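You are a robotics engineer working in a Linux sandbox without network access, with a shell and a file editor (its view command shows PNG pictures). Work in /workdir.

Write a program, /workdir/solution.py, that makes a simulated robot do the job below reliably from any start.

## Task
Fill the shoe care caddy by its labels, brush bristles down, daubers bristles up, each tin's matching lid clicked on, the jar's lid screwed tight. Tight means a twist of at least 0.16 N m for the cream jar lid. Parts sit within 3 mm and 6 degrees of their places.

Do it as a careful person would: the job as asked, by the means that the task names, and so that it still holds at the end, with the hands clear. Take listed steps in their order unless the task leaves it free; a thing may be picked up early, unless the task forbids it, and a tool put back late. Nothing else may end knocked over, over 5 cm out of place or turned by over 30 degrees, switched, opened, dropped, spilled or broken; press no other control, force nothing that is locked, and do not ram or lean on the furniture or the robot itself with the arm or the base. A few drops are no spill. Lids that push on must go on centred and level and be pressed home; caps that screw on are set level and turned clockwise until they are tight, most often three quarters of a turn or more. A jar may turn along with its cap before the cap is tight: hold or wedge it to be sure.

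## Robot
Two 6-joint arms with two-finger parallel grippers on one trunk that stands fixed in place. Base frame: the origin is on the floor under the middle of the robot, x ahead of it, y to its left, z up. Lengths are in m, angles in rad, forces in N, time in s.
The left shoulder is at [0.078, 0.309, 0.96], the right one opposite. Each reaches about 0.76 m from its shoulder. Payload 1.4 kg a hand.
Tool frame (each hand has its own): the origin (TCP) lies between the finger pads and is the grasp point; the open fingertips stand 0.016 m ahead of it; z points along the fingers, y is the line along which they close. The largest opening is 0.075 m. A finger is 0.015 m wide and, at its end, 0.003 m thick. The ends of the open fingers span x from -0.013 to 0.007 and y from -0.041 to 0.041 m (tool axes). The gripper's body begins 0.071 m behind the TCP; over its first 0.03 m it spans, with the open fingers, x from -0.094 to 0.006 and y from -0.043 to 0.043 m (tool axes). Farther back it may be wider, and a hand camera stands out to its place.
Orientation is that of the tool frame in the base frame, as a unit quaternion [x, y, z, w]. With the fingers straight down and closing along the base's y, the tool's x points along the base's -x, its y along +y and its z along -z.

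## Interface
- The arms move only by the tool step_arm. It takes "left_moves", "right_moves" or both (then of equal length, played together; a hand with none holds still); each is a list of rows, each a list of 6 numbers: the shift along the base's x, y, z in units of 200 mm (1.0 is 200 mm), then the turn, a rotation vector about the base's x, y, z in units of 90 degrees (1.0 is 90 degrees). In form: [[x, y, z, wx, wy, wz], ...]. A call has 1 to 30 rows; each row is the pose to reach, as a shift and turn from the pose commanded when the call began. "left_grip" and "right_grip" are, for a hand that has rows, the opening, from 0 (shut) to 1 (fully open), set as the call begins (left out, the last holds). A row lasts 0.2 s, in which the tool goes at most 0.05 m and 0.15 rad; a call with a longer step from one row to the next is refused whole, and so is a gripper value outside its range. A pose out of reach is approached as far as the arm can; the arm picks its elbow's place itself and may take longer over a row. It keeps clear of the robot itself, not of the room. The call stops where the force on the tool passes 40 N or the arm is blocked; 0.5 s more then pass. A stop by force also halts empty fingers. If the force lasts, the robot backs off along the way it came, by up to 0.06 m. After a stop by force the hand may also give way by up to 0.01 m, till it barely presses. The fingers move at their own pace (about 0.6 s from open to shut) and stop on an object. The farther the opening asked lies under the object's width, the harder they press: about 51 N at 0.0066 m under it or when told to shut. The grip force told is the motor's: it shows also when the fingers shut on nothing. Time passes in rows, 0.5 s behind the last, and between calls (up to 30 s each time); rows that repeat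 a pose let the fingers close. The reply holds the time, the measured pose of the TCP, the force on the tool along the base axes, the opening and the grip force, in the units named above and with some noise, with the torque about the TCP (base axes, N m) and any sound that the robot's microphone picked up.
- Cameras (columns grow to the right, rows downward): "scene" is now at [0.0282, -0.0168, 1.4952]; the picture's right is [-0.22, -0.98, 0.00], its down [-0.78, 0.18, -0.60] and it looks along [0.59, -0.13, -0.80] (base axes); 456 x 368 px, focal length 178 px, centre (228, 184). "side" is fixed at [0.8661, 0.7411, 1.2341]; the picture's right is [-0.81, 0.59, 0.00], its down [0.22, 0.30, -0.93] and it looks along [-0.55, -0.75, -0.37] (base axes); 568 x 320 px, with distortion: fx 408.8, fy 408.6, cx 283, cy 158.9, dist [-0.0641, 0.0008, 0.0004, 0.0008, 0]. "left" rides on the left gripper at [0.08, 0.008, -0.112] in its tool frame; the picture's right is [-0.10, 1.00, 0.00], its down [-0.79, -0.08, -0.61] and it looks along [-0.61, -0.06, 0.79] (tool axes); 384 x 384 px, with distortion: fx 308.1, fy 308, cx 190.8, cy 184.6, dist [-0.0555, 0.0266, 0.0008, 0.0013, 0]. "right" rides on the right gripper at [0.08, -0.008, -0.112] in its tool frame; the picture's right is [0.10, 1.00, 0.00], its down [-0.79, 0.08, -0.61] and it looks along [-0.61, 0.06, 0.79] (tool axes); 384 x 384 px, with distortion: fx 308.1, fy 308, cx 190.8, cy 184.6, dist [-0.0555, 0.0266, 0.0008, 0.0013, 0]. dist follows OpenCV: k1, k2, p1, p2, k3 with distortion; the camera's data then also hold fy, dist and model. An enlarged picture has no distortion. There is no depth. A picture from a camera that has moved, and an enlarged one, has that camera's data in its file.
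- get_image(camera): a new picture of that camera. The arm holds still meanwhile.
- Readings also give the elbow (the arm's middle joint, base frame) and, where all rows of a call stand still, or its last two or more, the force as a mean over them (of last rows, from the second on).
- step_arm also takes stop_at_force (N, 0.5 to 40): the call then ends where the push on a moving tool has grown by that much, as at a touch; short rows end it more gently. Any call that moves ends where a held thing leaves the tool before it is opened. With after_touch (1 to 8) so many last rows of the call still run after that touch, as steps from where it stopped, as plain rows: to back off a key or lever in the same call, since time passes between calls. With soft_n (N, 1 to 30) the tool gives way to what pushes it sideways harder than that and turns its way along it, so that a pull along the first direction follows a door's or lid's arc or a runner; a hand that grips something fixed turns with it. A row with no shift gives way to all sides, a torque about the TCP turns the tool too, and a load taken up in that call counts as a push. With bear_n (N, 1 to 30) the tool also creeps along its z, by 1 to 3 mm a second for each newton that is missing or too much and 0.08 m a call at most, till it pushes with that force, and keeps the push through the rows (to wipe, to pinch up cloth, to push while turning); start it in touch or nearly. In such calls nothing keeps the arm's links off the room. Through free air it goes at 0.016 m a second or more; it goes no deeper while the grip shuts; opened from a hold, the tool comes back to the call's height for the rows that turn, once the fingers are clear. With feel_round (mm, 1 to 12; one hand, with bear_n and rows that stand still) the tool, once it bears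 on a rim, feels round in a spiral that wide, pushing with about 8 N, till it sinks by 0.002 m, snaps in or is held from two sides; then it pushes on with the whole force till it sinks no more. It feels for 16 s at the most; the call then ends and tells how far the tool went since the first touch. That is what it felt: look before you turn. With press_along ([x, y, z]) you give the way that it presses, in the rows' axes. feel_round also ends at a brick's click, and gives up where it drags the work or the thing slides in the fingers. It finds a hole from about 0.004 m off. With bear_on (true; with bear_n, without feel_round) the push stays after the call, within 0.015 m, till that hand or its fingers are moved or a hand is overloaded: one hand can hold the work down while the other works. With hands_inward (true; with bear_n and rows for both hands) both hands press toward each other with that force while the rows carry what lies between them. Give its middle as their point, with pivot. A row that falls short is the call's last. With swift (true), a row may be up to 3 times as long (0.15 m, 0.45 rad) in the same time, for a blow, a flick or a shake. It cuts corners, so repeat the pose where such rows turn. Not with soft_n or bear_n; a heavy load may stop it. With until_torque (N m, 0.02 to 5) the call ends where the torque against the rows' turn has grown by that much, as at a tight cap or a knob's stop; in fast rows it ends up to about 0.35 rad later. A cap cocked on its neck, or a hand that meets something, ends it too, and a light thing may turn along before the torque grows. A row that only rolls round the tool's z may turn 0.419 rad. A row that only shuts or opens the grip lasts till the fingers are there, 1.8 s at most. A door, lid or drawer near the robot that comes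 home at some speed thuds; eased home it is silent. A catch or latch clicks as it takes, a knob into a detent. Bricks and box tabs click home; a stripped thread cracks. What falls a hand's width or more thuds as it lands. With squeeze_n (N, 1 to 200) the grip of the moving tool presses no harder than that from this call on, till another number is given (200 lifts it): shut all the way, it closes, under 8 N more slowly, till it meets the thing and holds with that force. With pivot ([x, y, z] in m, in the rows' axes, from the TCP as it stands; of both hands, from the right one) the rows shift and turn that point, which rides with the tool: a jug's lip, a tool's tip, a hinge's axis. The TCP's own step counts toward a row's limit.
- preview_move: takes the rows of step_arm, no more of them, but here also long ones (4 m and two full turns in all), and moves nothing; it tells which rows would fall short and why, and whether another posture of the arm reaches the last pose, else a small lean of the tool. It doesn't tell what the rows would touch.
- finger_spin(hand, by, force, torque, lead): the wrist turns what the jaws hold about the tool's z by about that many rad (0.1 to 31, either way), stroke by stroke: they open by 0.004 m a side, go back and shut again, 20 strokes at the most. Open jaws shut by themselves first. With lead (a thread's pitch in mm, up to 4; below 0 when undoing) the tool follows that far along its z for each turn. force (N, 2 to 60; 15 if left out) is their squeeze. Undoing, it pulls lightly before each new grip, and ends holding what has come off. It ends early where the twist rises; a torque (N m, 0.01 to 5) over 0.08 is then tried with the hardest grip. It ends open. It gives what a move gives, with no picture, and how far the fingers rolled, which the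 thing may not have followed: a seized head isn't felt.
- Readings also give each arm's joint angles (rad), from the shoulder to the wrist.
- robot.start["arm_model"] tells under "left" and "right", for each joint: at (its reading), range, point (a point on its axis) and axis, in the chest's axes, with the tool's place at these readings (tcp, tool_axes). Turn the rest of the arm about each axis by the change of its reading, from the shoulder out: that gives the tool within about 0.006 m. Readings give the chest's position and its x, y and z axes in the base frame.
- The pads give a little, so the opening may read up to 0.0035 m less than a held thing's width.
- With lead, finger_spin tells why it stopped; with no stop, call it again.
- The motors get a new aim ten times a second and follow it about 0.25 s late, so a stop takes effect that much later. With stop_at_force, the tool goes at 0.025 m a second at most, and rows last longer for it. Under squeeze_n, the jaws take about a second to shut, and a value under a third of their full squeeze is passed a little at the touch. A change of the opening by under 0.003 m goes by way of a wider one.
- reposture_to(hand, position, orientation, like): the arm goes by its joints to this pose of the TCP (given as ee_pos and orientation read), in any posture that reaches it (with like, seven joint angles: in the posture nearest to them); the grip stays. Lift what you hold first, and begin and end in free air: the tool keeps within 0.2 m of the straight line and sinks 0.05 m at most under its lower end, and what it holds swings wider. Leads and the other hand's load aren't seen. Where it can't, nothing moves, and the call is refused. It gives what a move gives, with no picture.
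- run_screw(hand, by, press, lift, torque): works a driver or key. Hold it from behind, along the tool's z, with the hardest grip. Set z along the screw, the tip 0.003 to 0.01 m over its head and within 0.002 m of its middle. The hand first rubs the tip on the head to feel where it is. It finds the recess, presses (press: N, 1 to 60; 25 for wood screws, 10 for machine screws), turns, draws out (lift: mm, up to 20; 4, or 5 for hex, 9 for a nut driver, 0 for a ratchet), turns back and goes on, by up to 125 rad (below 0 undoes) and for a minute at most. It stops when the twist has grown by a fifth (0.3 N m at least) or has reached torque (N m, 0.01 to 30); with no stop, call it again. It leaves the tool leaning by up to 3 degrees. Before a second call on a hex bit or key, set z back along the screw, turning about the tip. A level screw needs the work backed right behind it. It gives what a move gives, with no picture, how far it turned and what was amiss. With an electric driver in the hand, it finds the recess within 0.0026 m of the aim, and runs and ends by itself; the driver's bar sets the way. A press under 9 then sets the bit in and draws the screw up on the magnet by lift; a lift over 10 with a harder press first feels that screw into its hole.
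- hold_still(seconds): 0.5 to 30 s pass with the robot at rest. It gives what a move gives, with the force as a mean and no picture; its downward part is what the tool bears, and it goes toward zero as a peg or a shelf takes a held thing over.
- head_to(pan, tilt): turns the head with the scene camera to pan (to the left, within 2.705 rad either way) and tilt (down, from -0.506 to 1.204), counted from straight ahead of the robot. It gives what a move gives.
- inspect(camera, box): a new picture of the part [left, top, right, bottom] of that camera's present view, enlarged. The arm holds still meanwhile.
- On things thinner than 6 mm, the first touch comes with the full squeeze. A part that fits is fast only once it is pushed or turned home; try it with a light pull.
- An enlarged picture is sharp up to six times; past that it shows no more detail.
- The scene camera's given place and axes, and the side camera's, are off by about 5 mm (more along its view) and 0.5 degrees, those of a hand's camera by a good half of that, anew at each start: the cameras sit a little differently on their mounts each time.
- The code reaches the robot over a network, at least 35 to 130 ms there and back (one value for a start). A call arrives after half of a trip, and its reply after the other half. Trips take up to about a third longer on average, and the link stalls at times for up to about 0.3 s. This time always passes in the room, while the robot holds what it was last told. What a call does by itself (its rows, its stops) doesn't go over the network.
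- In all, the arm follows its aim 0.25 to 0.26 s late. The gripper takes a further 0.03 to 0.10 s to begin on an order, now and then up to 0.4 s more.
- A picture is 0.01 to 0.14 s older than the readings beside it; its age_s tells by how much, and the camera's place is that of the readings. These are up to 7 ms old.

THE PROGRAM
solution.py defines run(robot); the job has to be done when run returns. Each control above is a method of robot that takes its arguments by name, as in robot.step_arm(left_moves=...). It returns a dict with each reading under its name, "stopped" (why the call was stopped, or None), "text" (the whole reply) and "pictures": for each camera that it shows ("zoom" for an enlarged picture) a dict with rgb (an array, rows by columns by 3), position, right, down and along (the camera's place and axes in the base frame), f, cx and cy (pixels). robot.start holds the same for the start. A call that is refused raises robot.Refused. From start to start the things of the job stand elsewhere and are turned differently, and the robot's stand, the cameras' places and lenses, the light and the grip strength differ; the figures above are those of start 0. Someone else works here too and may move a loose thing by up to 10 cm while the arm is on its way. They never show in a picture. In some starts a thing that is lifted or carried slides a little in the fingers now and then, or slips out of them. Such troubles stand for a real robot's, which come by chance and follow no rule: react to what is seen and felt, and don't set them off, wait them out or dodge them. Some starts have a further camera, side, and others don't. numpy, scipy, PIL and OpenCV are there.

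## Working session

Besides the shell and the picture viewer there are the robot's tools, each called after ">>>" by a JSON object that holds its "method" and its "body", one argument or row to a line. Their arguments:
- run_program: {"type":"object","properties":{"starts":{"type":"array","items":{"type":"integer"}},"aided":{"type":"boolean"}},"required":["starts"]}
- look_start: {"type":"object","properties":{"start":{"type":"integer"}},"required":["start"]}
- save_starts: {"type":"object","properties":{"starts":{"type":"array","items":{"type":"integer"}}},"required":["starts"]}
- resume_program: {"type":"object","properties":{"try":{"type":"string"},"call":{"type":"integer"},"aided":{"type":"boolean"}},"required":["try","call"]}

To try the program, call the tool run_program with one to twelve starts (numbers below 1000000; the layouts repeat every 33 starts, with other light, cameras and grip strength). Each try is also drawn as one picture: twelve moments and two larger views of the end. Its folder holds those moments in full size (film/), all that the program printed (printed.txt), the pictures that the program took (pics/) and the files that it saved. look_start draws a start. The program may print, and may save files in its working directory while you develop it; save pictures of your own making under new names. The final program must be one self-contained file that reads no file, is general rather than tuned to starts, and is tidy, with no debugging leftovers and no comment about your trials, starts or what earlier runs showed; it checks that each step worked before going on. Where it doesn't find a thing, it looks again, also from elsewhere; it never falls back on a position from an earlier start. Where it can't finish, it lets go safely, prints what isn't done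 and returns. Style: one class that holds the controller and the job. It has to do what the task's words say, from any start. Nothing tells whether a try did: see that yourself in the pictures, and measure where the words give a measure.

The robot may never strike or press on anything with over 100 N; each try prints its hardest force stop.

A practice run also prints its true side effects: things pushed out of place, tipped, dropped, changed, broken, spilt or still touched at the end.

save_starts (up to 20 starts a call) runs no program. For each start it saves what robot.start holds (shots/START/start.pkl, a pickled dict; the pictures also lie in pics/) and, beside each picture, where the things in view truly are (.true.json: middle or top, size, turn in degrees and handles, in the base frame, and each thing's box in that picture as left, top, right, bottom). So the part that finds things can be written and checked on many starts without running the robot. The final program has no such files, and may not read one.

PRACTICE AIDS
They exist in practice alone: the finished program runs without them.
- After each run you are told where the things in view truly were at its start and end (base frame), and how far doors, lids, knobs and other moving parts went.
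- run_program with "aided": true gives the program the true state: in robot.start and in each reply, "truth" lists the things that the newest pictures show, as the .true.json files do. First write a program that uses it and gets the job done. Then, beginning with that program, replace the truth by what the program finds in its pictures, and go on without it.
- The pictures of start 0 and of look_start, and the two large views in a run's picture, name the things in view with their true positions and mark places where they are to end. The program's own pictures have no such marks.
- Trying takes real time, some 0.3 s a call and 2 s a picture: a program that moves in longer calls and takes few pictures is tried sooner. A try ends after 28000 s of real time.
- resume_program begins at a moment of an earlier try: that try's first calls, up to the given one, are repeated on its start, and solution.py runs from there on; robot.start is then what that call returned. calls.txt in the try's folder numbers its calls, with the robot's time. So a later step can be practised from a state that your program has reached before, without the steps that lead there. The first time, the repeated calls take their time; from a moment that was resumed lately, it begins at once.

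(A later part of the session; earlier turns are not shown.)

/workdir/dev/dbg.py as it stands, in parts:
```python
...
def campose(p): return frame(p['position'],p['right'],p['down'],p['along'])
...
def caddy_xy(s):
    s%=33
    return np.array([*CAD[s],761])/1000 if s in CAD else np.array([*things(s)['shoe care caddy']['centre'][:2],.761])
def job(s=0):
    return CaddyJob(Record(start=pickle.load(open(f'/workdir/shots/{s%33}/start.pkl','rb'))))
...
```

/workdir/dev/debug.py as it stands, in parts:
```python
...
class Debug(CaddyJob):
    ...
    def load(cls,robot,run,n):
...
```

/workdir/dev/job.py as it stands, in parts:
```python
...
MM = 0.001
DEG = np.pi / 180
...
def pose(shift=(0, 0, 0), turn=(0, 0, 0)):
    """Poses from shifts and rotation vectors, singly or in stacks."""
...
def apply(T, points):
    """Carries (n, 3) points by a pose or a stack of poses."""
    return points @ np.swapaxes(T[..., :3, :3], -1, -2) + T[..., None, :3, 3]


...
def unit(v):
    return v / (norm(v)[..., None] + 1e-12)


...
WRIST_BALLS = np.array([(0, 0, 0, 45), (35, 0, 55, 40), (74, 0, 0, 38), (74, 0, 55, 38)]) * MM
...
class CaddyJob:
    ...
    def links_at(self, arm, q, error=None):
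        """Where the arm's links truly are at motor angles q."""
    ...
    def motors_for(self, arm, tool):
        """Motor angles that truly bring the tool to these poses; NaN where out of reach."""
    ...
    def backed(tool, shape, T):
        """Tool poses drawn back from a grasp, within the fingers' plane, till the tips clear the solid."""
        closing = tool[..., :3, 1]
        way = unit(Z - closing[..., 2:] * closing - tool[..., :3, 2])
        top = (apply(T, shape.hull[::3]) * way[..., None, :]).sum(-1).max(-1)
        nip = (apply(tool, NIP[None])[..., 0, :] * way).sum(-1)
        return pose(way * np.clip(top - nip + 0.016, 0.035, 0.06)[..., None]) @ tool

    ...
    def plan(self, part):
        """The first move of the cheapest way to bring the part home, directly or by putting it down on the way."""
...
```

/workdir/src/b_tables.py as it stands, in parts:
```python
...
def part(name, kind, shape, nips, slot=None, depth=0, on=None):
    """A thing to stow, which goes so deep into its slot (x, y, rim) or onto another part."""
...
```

View /workdir/v.png

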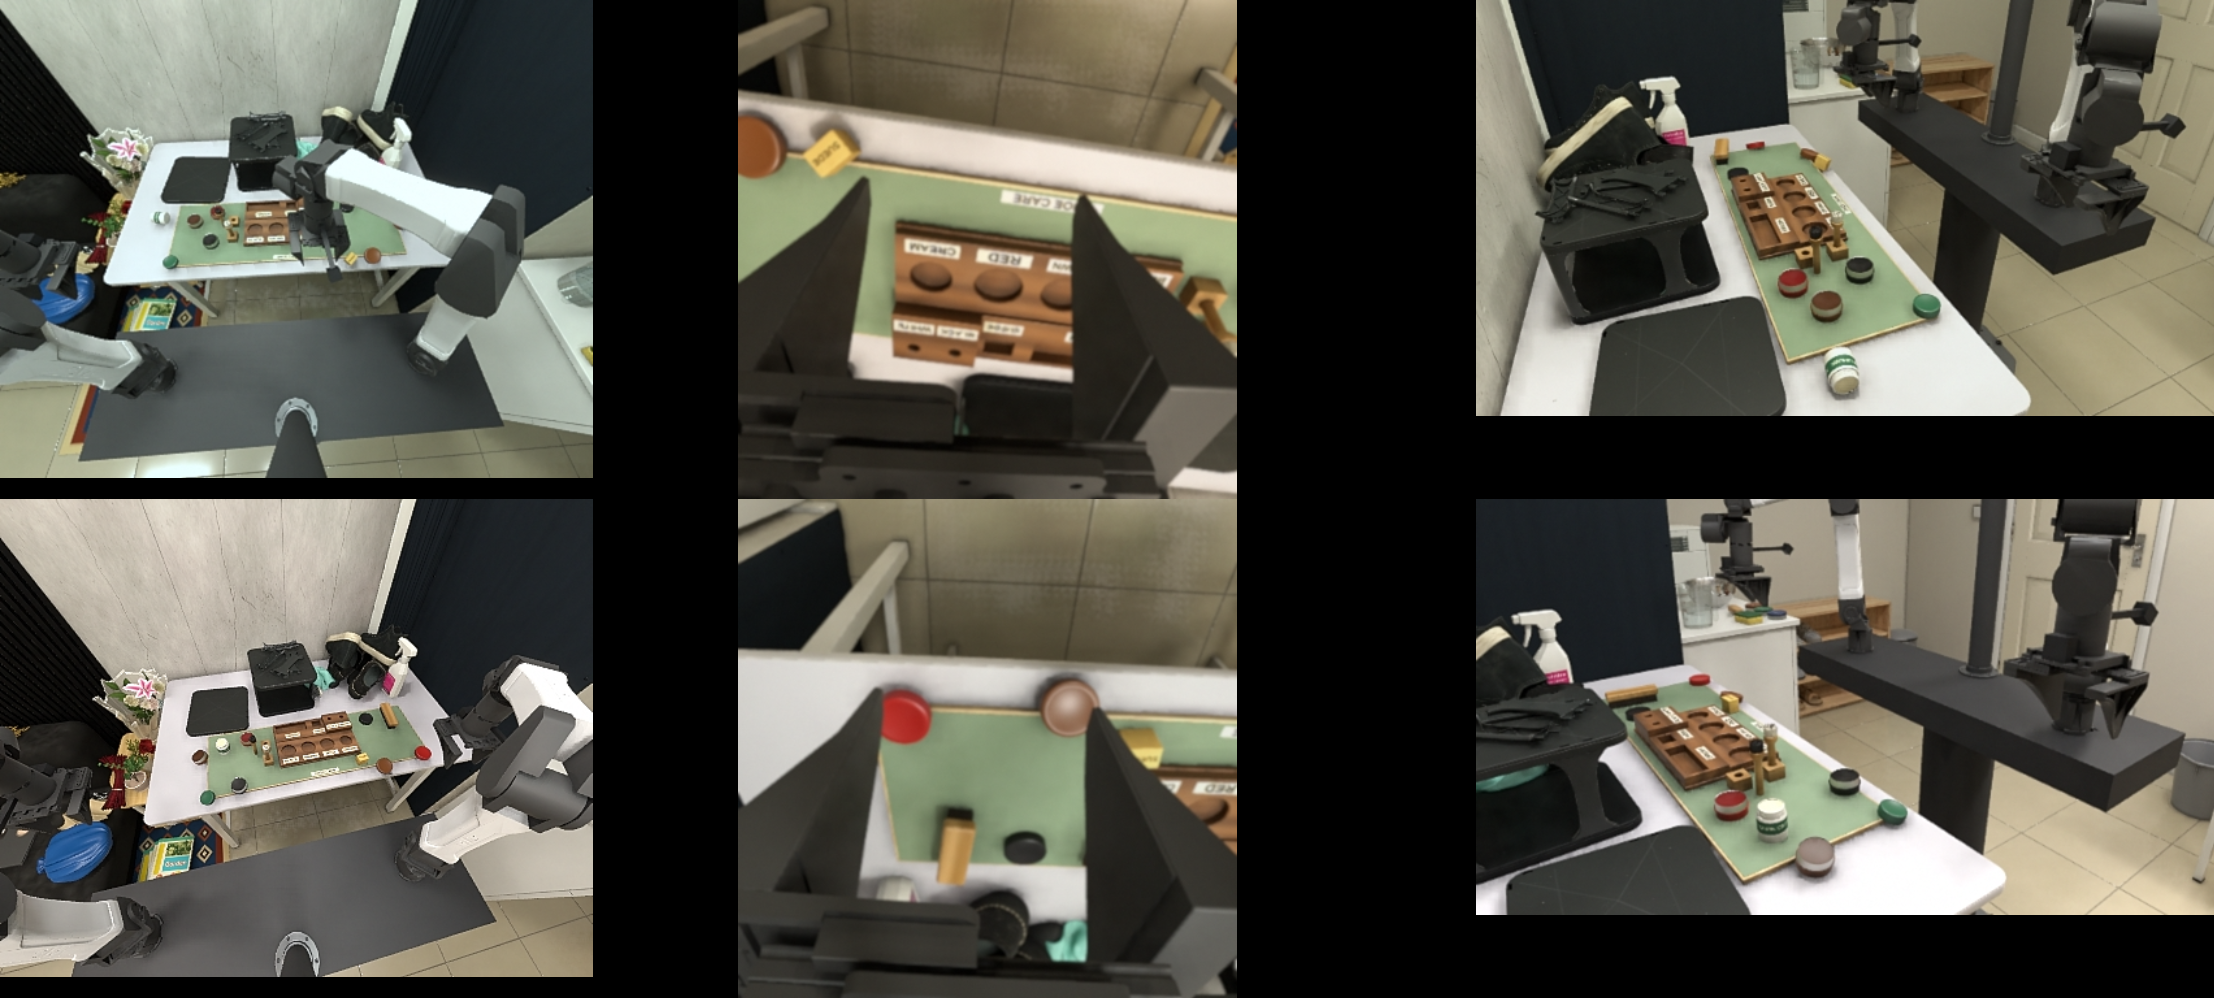

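```bash
cd /workdir && python - <<'E'
import sys; sys.path.insert(0,'/workdir/dev')
from dbg import *
L=[]
def ray(s,cam,u,v):
    p=pickle.load(open(f'/workdir/shots/{s}/start.pkl','rb'))['pictures'][cam]; C=pose(-caddy_xy(s))@campose(p)
    if 'dist' in p:
        K=np.array([[p['f'],0,p['cx']],[0,p['fy'],p['cy']],[0,0,1]]); x,y=cv2.undistortPoints(np.array([[[u,v]]],float),K,np.array(p['dist']))[0,0]
    else: x,y=(u-p['cx'])/p['f'],(v-p['cy'])/p['f']
    return C[:3,3],C[:3,:3]@[x,y,1]
for s,cam,u,v in ((14,'side',(1788-1476)/1.3,90/1.3),(0,'side',(1678-1476)/1.3,(620-499)/1.3),(14,'scene',590/1.3,222/1.3),(0,'scene',470/1.3,(790-499)/1.3)):
    o,d=ray(s,cam,u,v); n=unit(np.array([-d[1],d[0]])); L.append((*n,n@o[:2])); print(o,d)
L=np.array(L); print(np.linalg.lstsq(L[:,:2],L[:,2],rcond=None)[0]/MM,np.linalg.lstsq(L[:3,:2],L[:3,2],rcond=None)[0]/MM)
for s,cam,u,v in ((14,'scene',408/1.3,314/1.3),(0,'scene',404/1.3,(820-499)/1.3),(0,'right',(770-738)/1.3,(700-499)/1.3)):
    o,d=ray(s,cam,u,v); print('floor',(o+d*(-.761-o[2])/d[2])/MM)
J=pickle.load(open('runs/040_start47/state59.pkl','rb')); K=job(14); vars(K).update(J); a=K.arms[1]
print('parked',a.q/DEG,[ (T[:3,3]/MM).round() for T in K.links_at(a,a.q)])
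m=K.plan([p for p in K.parts if p.name=='brush'][0]); g=K.motors_for(a,K.backed(m.start@m.lean@m.grasp,m.part.shape,m.start)); q=g+np.array([-44.2,-45,39.4,20.6,-4.6,-62.1])*DEG
print('blocked',q/DEG,[(T[:3,3]/MM).round() for T in K.links_at(a,q)]); w=K.links_at(a,q)[2]; print(apply(w,WRIST_BALLS[:,:3])/MM)
print(sorted(set((tuple((caddy_xy(s)[:2]/MM).round())) for s in range(33))))
E
```

```text
[0.21 0.88 0.55] [-0.26 -0.96 -0.29]
[0.33 0.94 0.47] [-0.33 -0.99 -0.22]
[-0.51 -0.    0.73] [ 0.51 -1.27 -0.82]
[-0.51  0.18  0.73] [ 0.25 -0.82 -0.93]
[-225.09 -737.73] [-221.61 -728.15]
floor [-184.9  -711.02 -761.  ]
floor [-201.18 -590.35 -761.  ]
floor [ 369.51 -949.5  -761.  ]
parked [-64.39   5.89  93.28  80.41  89.95  -1.61] [array([-460., -317.,  195.]), array([-449., -340.,  458.]), array([-338., -565.,  481.]), array([-338., -565.,  407.]), array([-365., -527.,  242.])]
blocked [-53.62  19.83  77.21  88.39  93.21  30.16] [array([-457., -315.,  195.]), array([-405., -386.,  444.]), array([-255., -586.,  477.]), array([-259., -579.,  403.]), array([-288., -529.,  241.])]
[[-254.57 -585.73  476.93]
 [-224.02 -626.29  436.05]
 [-259.37 -579.06  403.39]
 [-226.55 -622.78  397.29]]
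[(np.float64(385.0), np.float64(-150.0)), (np.float64(385.0), np.float64(-100.0)), (np.float64(385.0), np.float64(-50.0)), (np.float64(385.0), np.float64(0.0)), (np.float64(435.0), np.float64(-200.0)), (np.float64(435.0), np.float64(-100.0)), (np.float64(435.0), np.float64(-50.0)), (np.float64(485.0), np.float64(-150.0)), (np.float64(485.0), np.float64(-100.0)), (np.float64(485.0), np.float64(-50.0)), (np.float64(485.0), np.float64(0.0)), (np.float64(535.0), np.float64(-200.0)), (np.float64(535.0), np.float64(-50.0)), (np.float64(535.0), np.float64(0.0))]
```

```bash
cd /workdir && wc -l src/*.py && ls
```

```text
  203 src/a_head.py
   97 src/a_head2.py
  207 src/b_tables.py
   18 src/c_aaa.py
  206 src/c_vision.py
  236 src/d_survey.py
  271 src/e_arm.py
  220 src/f_plan.py
  359 src/g_job.py
 1817 total
bak
build.py
dev
ed.py
lg.sh
pics
rs.sh
runs
shots
solution.py
src
start0
tab.py
up.py
v.png
v2.png
wrap.py
```

```bash
cd /workdir && cat src/a_head.py src/a_head2.py
```

```text
"""Fills the shoe care caddy by its labels and closes the tins and the jar.

All poses are 4 x 4 matrices in the caddy's frame: origin on the work board under the
caddy's middle, x away from the robot, y to its left, z up. Tables are in millimetres.
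"""
from types import SimpleNamespace as Record

import cv2
import numpy as np
from scipy.spatial.transform import Rotation

MM = 0.001
DEG = np.pi / 180
X, Y, Z = np.eye(3)


# ---------------------------------------------------------------- geometry

def pose(shift=(0, 0, 0), turn=(0, 0, 0)):
    """Poses from shifts and rotation vectors, singly or in stacks."""
    shift, turn = np.broadcast_arrays(np.asarray(shift, float), np.asarray(turn, float))
    T = np.zeros(shift.shape[:-1] + (4, 4))
    T[..., :3, :3] = Rotation.from_rotvec(turn.reshape(-1, 3).copy()).as_matrix().reshape(T[..., :3, :3].shape)
    T[..., :3, 3] = shift
    T[..., 3, 3] = 1
    return T


def spin(axis, angle):
    return pose(turn=np.asarray(angle, float)[..., None] * axis)


def inv(T):
    out = T.copy()
    out[..., :3, :3] = np.swapaxes(T[..., :3, :3], -1, -2)
    out[..., :3, 3] = -np.einsum('...ji,...j->...i', T[..., :3, :3], T[..., :3, 3])
    return out


def apply(T, points):
    """Carries (n, 3) points by a pose or a stack of poses."""
    return points @ np.swapaxes(T[..., :3, :3], -1, -2) + T[..., None, :3, 3]


def gap(A, B):
    """Shift and rotation vector that lead from pose A to pose B."""
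    R = B[..., :3, :3] @ np.swapaxes(A[..., :3, :3], -1, -2)
    turn = Rotation.from_matrix(R.reshape(-1, 3, 3)).as_rotvec().reshape(R.shape[:-1])
    return np.concatenate([B[..., :3, 3] - A[..., :3, 3], turn], -1)


def moved(T, step):
    """The pose after a shift and a turn about its own origin; undoes gap."""
    step = np.asarray(step, float)
    out = pose(turn=step[..., 3:]) @ T
    out[..., :3, 3] = T[..., :3, 3] + step[..., :3]
    return out


def raised(T, height):
    return pose(np.asarray(height, float)[..., None] * Z) @ T


def frame(origin, *axes):
    """The pose whose axes come nearest to the given ones."""
    u, _, vt = np.linalg.svd(np.column_stack(axes))
    T = pose(origin)
    T[:3, :3] = u @ vt
    return T


def norm(v):
    return np.linalg.norm(v, axis=-1)


def unit(v):
    return v / (norm(v)[..., None] + 1e-12)


def slope(T):
    """Angle between a pose's z and the vertical."""
    return np.arccos(np.clip(T[..., 2, 2], -1, 1))


def box_distance(points, boxes):
    """Signed distance to the nearest of some boxes (x0, x1, y0, y1, z0, z1)."""
    best = np.full(points.shape[:-1], np.inf)
    for box in boxes:
        d = np.maximum(box[::2] - points, points - box[1::2])
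        best = np.minimum(best, norm(np.maximum(d, 0)) + np.minimum(d.max(-1), 0))
    return best


# ---------------------------------------------------------------- outlines and shapes

def contour(corners, paints, closed=True, spacing=4.0, normal=Z):
    """Edge points along a polygon; its inside lies to the left, seen against the normal."""
    corners = np.array(corners, float)
    ends = np.roll(corners, -1, 0) if closed else corners[1:]
    points, tangents = [], []
    for a, b in zip(corners, ends):
        n = max(1, round(norm(b - a) / spacing))
        points += [a + (b - a) * (k + 0.5) / n for k in range(n)]
        tangents += [unit(b - a)] * n
    return Record(points=np.array(points) * MM, tangents=np.array(tangents), outward=np.cross(tangents, normal),
                  paints=np.tile([PAINTS.index(p) for p in paints], (len(points), 1)))


def rectangle(x0, x1, y0, y1, z):
    return [(x0, y0, z), (x1, y0, z), (x1, y1, z), (x0, y1, z)]


def circle(x, y, z, radius, n=32):
    radius /= np.cos(np.pi / n)
    return [(x + radius * np.cos(a), y + radius * np.sin(a), z) for a in np.arange(n) * 2 * np.pi / n]


def joined(records):
    return Record(**{key: np.concatenate([vars(r)[key] for r in records]) for key in vars(records[0])})


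def picked(record, index):
    return Record(**{key: value[index] for key, value in vars(record).items()})


def carried(T, edges):
    R = T[:3, :3].T
    return Record(points=apply(T, edges.points), tangents=edges.tangents @ R, outward=edges.outward @ R,
                  paints=edges.paints)


def loft(profile, core=(0, 0)):
    """A solid whose profile (radius, height, paint from there on) is swept round a rectangular core."""
    r, z = np.array([row[:2] for row in profile], float).T * MM
    paints = np.array([PAINTS.index(row[2]) for row in profile[:-1]])
    core = np.array(core) * MM
    if core.any():
        anchors, angles = [], []
        corners = core * [(1, 1), (-1, 1), (-1, -1), (1, -1)]
        for k, (a, b) in enumerate(zip(corners, np.roll(corners, -1, 0))):
            n = round(norm(b - a) / 0.004)
            anchors += [a] * 5 + [a + (b - a) * (i + 0.5) / n for i in range(n)]
            angles += list(k + np.linspace(0, 1, 5)) + [k + 1] * n
        anchors, angles = np.array(anchors), np.array(angles) * np.pi / 2
    else:
        n = 56 if r.max() > 0.015 else 28
        anchors, angles = np.zeros((n, 2)), np.arange(n) * 2 * np.pi / n
    radial = np.column_stack([np.cos(angles), np.sin(angles), 0 * angles])
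    anchors = np.column_stack([anchors, 0 * angles]) * (r > 0)[:, None, None]
    points = anchors + r[:, None, None] * radial + z[:, None, None] * Z
    dr, dz = unit(np.column_stack([np.diff(r), np.diff(z)])).T
    normals = dz[:, None, None] * radial - dr[:, None, None] * Z

    step = np.roll(points, -1, 1) - points
    area = norm(np.cross(points[1:] - points[:-1], step[1:] + step[:-1])).ravel()
    draw = np.searchsorted(np.cumsum(area), (np.arange(400) + 0.5) / 400 * area.sum())
    i, j = np.unravel_index(draw, normals.shape[:2])
    t = 0.1 + 0.8 * (np.arange(400) * 0.618 % 1)[:, None]
    t = np.where(r[i, None] == 0, np.sqrt(t), np.where(r[i + 1, None] == 0, 1 - np.sqrt(t), t))
    skin = Record(points=points[i, j] * (1 - t) + points[i + 1, j] * t, normals=normals[i, j], paints=paints[i])

    convex = dr[:-1] * dz[1:] - dz[:-1] * dr[1:] > 1e-3
    slabs = [(min(r[k], r[k + 1]), z[k], z[k + 1]) for k in range(len(dz)) if z[k + 1] - z[k] > 0.9 * MM]
    return Record(points=points, normals=normals, tangents=np.cross(Z, radial), paints=paints, convex=convex,
                  skin=skin, hull=points[1:-1][convex][:, ::2].reshape(-1, 3), slabs=slabs, core=core,
                  half=core + r.max(), height=z.max(), round=not core.any())


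def shape_distance(shape, T, points):
    """Signed distance from points to a lofted solid at pose T."""
    p = (points - T[:3, 3]) @ T[:3, :3]
    reach = norm(np.maximum(abs(p[..., :2]) - shape.core, 0))
    best = np.full(reach.shape, np.inf)
    for radius, low, high in shape.slabs:
        a, b = reach - radius, np.maximum(low - p[..., 2], p[..., 2] - high)
        best = np.minimum(best, np.hypot(np.maximum(a, 0), np.maximum(b, 0)) + np.minimum(np.maximum(a, b), 0))
    return best


def outline(shape, T, eye):
    """The silhouette and the paint borders that a lofted solid shows to an eye."""
    P, N, paints = shape.points, shape.normals, shape.paints
    facing = (N * (apply(inv(T), eye[None]) - P[:-1])).sum(-1)
    below, above = facing[:-1] > 0, facing[1:] > 0
    i, j = np.nonzero((below != above) & shape.convex[:, None])
    found = [Record(points=P[i + 1, j], tangents=shape.tangents[j], outward=N[i, j] + N[i + 1, j],
                    paints=np.column_stack([paints[i + above[i, j]], 0 * i]))]
    i, j = np.nonzero(below & above & (paints[:-1] != paints[1:])[:, None])
    found.append(Record(points=P[i + 1, j], tangents=shape.tangents[j], outward=unit(P[i + 2, j] - P[i + 1, j]),
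                        paints=np.column_stack([paints[i], paints[i + 1]])))
    for i, j in zip(*np.nonzero(facing * np.roll(facing, -1, 1) < 0)):
        k = (j + 1) % P.shape[1]
        t = facing[i, j] / (facing[i, j] - facing[i, k])
        a, b = P[i:i + 2, j] * (1 - t) + P[i:i + 2, k] * t
        n = int(norm(b - a) / 0.0025)
        if n:
            found.append(Record(points=a + (b - a) * (np.arange(n)[:, None] + 0.5) / n,
                                tangents=np.tile(unit(b - a), (n, 1)), outward=np.tile(N[i, j], (n, 1)),
                                paints=np.tile([paints[i], 0], (n, 1))))
    edges = joined(found)
    return carried(T, picked(edges, edges.paints[:, 0] > 0))


# ---------------------------------------------------------------- the robot

JOINT_LOW = np.array([-2.58, -1.536, 0.42, -1.536, 0.035, -2.059]) + 0.04
JOINT_HIGH = np.array([2.58, 2.059, 3.054, 1.536, 3.107, 2.059]) - 0.04
JOINT_MIDDLE = np.array([0.3, 0.6, 1.3, 0.9, np.pi / 2, 0])
UPPER_ARM, FOREARM, FOREARM_RISE = 0.264, 0.245, 0.06
TRUNK = np.array([(-0.3, 0.182, -0.44, 0.44, 0.8, 0.928), (0.0, 0.12, 0.24, 0.36, 0.8, 1.02),
                  (0.0, 0.12, -0.36, -0.24, 0.8, 1.02), (-0.06, 0.06, -0.06, 0.06, 0.8, 1.6)])
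FINGERS_DOWN = spin(Y, np.pi)
FULL_OPENING = 75.2 * MM
# How far into the margins below a grasp may go when there is no other, and how far one stroke turns a cap.
GRAZE = 5 * MM
STROKE = 150 * DEG
# The push (N) that keeps the jar from turning in its pocket, and the twist (N m) beyond the wrist's drag that is tight.
JAR_PRESS = 30.0
TIGHT_TWIST = 0.21

# How far a joint sags from its aim, how far the aim must lead it against friction, and half its gear's play.
SAG = np.array([0, 0.2, 0.2, 0.05, 0, 0]) * DEG
FRICTION_LEAD = np.array([0.35, 1.2, 0.7, 0.55, 0.65, 0.55]) * DEG
PLAY = 0.2 * DEG
STIFFNESS = np.array([80, 85, 95, 25, 13, 10])
# A one-row kick moves a joint by a share of what it exceeds a threshold by, with some scatter.
KICK_THRESHOLD = np.array([0.8, 2.0, 1.6, 0.85, 1.25, 1.1]) * DEG
KICK_SHARE = np.array([0.35, 0.5, 0.65, 0.55, 0.5, 0.4])
KICK_SCATTER = np.array([0.08, 0.08, 0.12, 0.05, 0.03, 0.05]) * DEG
JOINT_CHOICES = np.arange(1, 64)[:, None] >> np.arange(6) & 1

# An arm's errors: joint zeros, joint gains, gear play, the arm's stand, and a rest that holds only nearby.
ERROR_MEAN = np.r_[np.zeros(12), np.array([0.2, 0.08, 0.05, 0.12, 0.12, 0.2]) * DEG, np.zeros(12)]
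ERROR_SPREAD = np.r_[np.array([1.0, 1.0, 1.2, 2.5, 2.5, 2.5]) * DEG, [0.003, 0.005, 0.005, 0.012, 0.012, 0.004],
                     [0.08 * DEG] * 6, [10 * MM] * 3, [0.8 * DEG] * 3, [0.7 * MM] * 3, [0.18 * DEG] * 3]

# The finger's silhouette in the hand camera: tool x, distance outside the pad, tool z.
FINGER_OUTLINE = [(7, 23.4, -54.2), (7, 6.7, -14.3), (7, 1.8, 12.8), (4.8, 0, 15.1), (-8, 0, 14.1), (-40.5, 0, -33.3)]
NIP = np.array([-0.5, 0, 11]) * MM

# Balls (x, y, z, radius) round a shut finger and round the gripper's body, each with a margin.
FINGER_BALLS = np.array([(x, thick / 2, z, thick / 2 + margin) for z, thick, margin, back in (
    (14, 2.5, 1.2, -7), (10, 3, 1.5, -9), (6, 3.7, 1.8, -12), (2, 4.5, 2, -15), (-2.5, 5.5, 2, -18), (-7, 6.7, 2, -21),
    (-12, 8.3, 2.5, -24.5), (-17, 10, 2.5, -28), (-23, 12, 3, -32), (-30, 14, 3, -38), (-38, 17, 3, -44),
    (-47, 21, 3, -50), (-58, 25, 3, -59)) for x in np.linspace(back, 7 - thick / 2, 3)]) * MM
BODY_BALLS = np.array([(x, y, -82, 16) for x in (-85, -58, -30, -3) for y in (-34, 0, 34)]
                      + [(-44, 0, -118, 35), (-44, 0, -155, 35), (10, 0, -122, 12), (34, 0, -119, 11),
                         (56, 0, -116, 11), (80, 0, -112, 24)]) * MM
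WRIST_BALLS = np.array([(0, 0, 0, 45), (35, 0, 55, 40), (74, 0, 0, 38), (74, 0, 55, 38)]) * MM
FOREARM_BALLS = np.array([(120, 0, 60, 40), (185, 0, 60, 40)]) * MM


def links(side, q):
    """Shoulder, elbow, wrist, hand and tool of an arm, from its stand, for joint angles or stacks of them."""
    shoulder = spin(Z, -side * q[..., 0]) @ pose(0.02 * X, q[..., 1:2] * Y)
    elbow = shoulder @ pose(UPPER_ARM * Z, (q[..., 2:3] - np.pi / 2) * Y)
    wrist = elbow @ pose(FOREARM * X + FOREARM_RISE * Z, q[..., 3:4] * Y)
    hand = wrist @ pose(0.074 * X, side * (q[..., 4:5] - np.pi / 2) * Z)
    tool = hand @ spin(X, -side * q[..., 5]) @ pose((0.1663, 0, -0.044), np.pi / 2 * Y)
    return shoulder, elbow, wrist, hand, tool


def joints(side, tool):
    """Joint angles for tool poses given from the arm's stand; NaN where out of reach."""
    hand = tool[..., :3, 3] - 0.044 * tool[..., :3, 0] - 0.1663 * tool[..., :3, 2]
    azimuth = np.arctan2(hand[..., 1], hand[..., 0])
    M = spin(Z, -azimuth) @ tool @ spin(Y, -np.pi / 2)
    pitch = np.arctan2(-M[..., 2, 0], M[..., 0, 0])
    out = norm(hand[..., :2]) - 0.02 - 0.074 * np.cos(pitch)
    up = hand[..., 2] + 0.074 * np.sin(pitch)
    forearm = np.hypot(FOREARM, FOREARM_RISE)
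    cosine = (out ** 2 + up ** 2 - UPPER_ARM ** 2 - forearm ** 2) / (2 * UPPER_ARM * forearm)
    bend = np.arccos(np.where(abs(cosine) <= 1, cosine, np.nan))
    lean = np.arctan2(out, up) - np.arctan2(forearm * np.sin(bend), UPPER_ARM + forearm * np.cos(bend))
    elbow = bend + np.arctan2(FOREARM_RISE, FOREARM)
    return np.stack([-side * azimuth, lean, elbow, pitch - lean - elbow + np.pi / 2,
                     np.pi / 2 + side * np.arcsin(np.clip(M[..., 1, 0], -1, 1)),
                     -side * np.arctan2(-M[..., 1, 2], M[..., 1, 1])], -1)


def jacobian(side, q, hold):
    """How a frame on the tool shifts and turns with each joint, in the stand's axes."""
    frames = links(side, q + np.vstack([np.zeros(6), 1e-5 * np.eye(6)]))[-1] @ hold
    return gap(frames[0], frames[1:]).T / 1e-5


def burden(q):
    """By what factor each joint's friction grows with the weight that it carries."""
    elbow, wrist, hand = (norm(link[..., :2, 3]) for link in links(1, q)[1:4])
    factor = np.ones(q.shape)
    factor[..., 1] = 0.15 + elbow + wrist + hand
    factor[..., 3] += abs(hand - wrist) / 0.074
    return factor


def joint_room(q):
    """The least distance of any joint from its limits; negative when out of reach."""
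    return np.nan_to_num(np.minimum(q - JOINT_LOW, JOINT_HIGH - q).min(-1), nan=-1.0)
```

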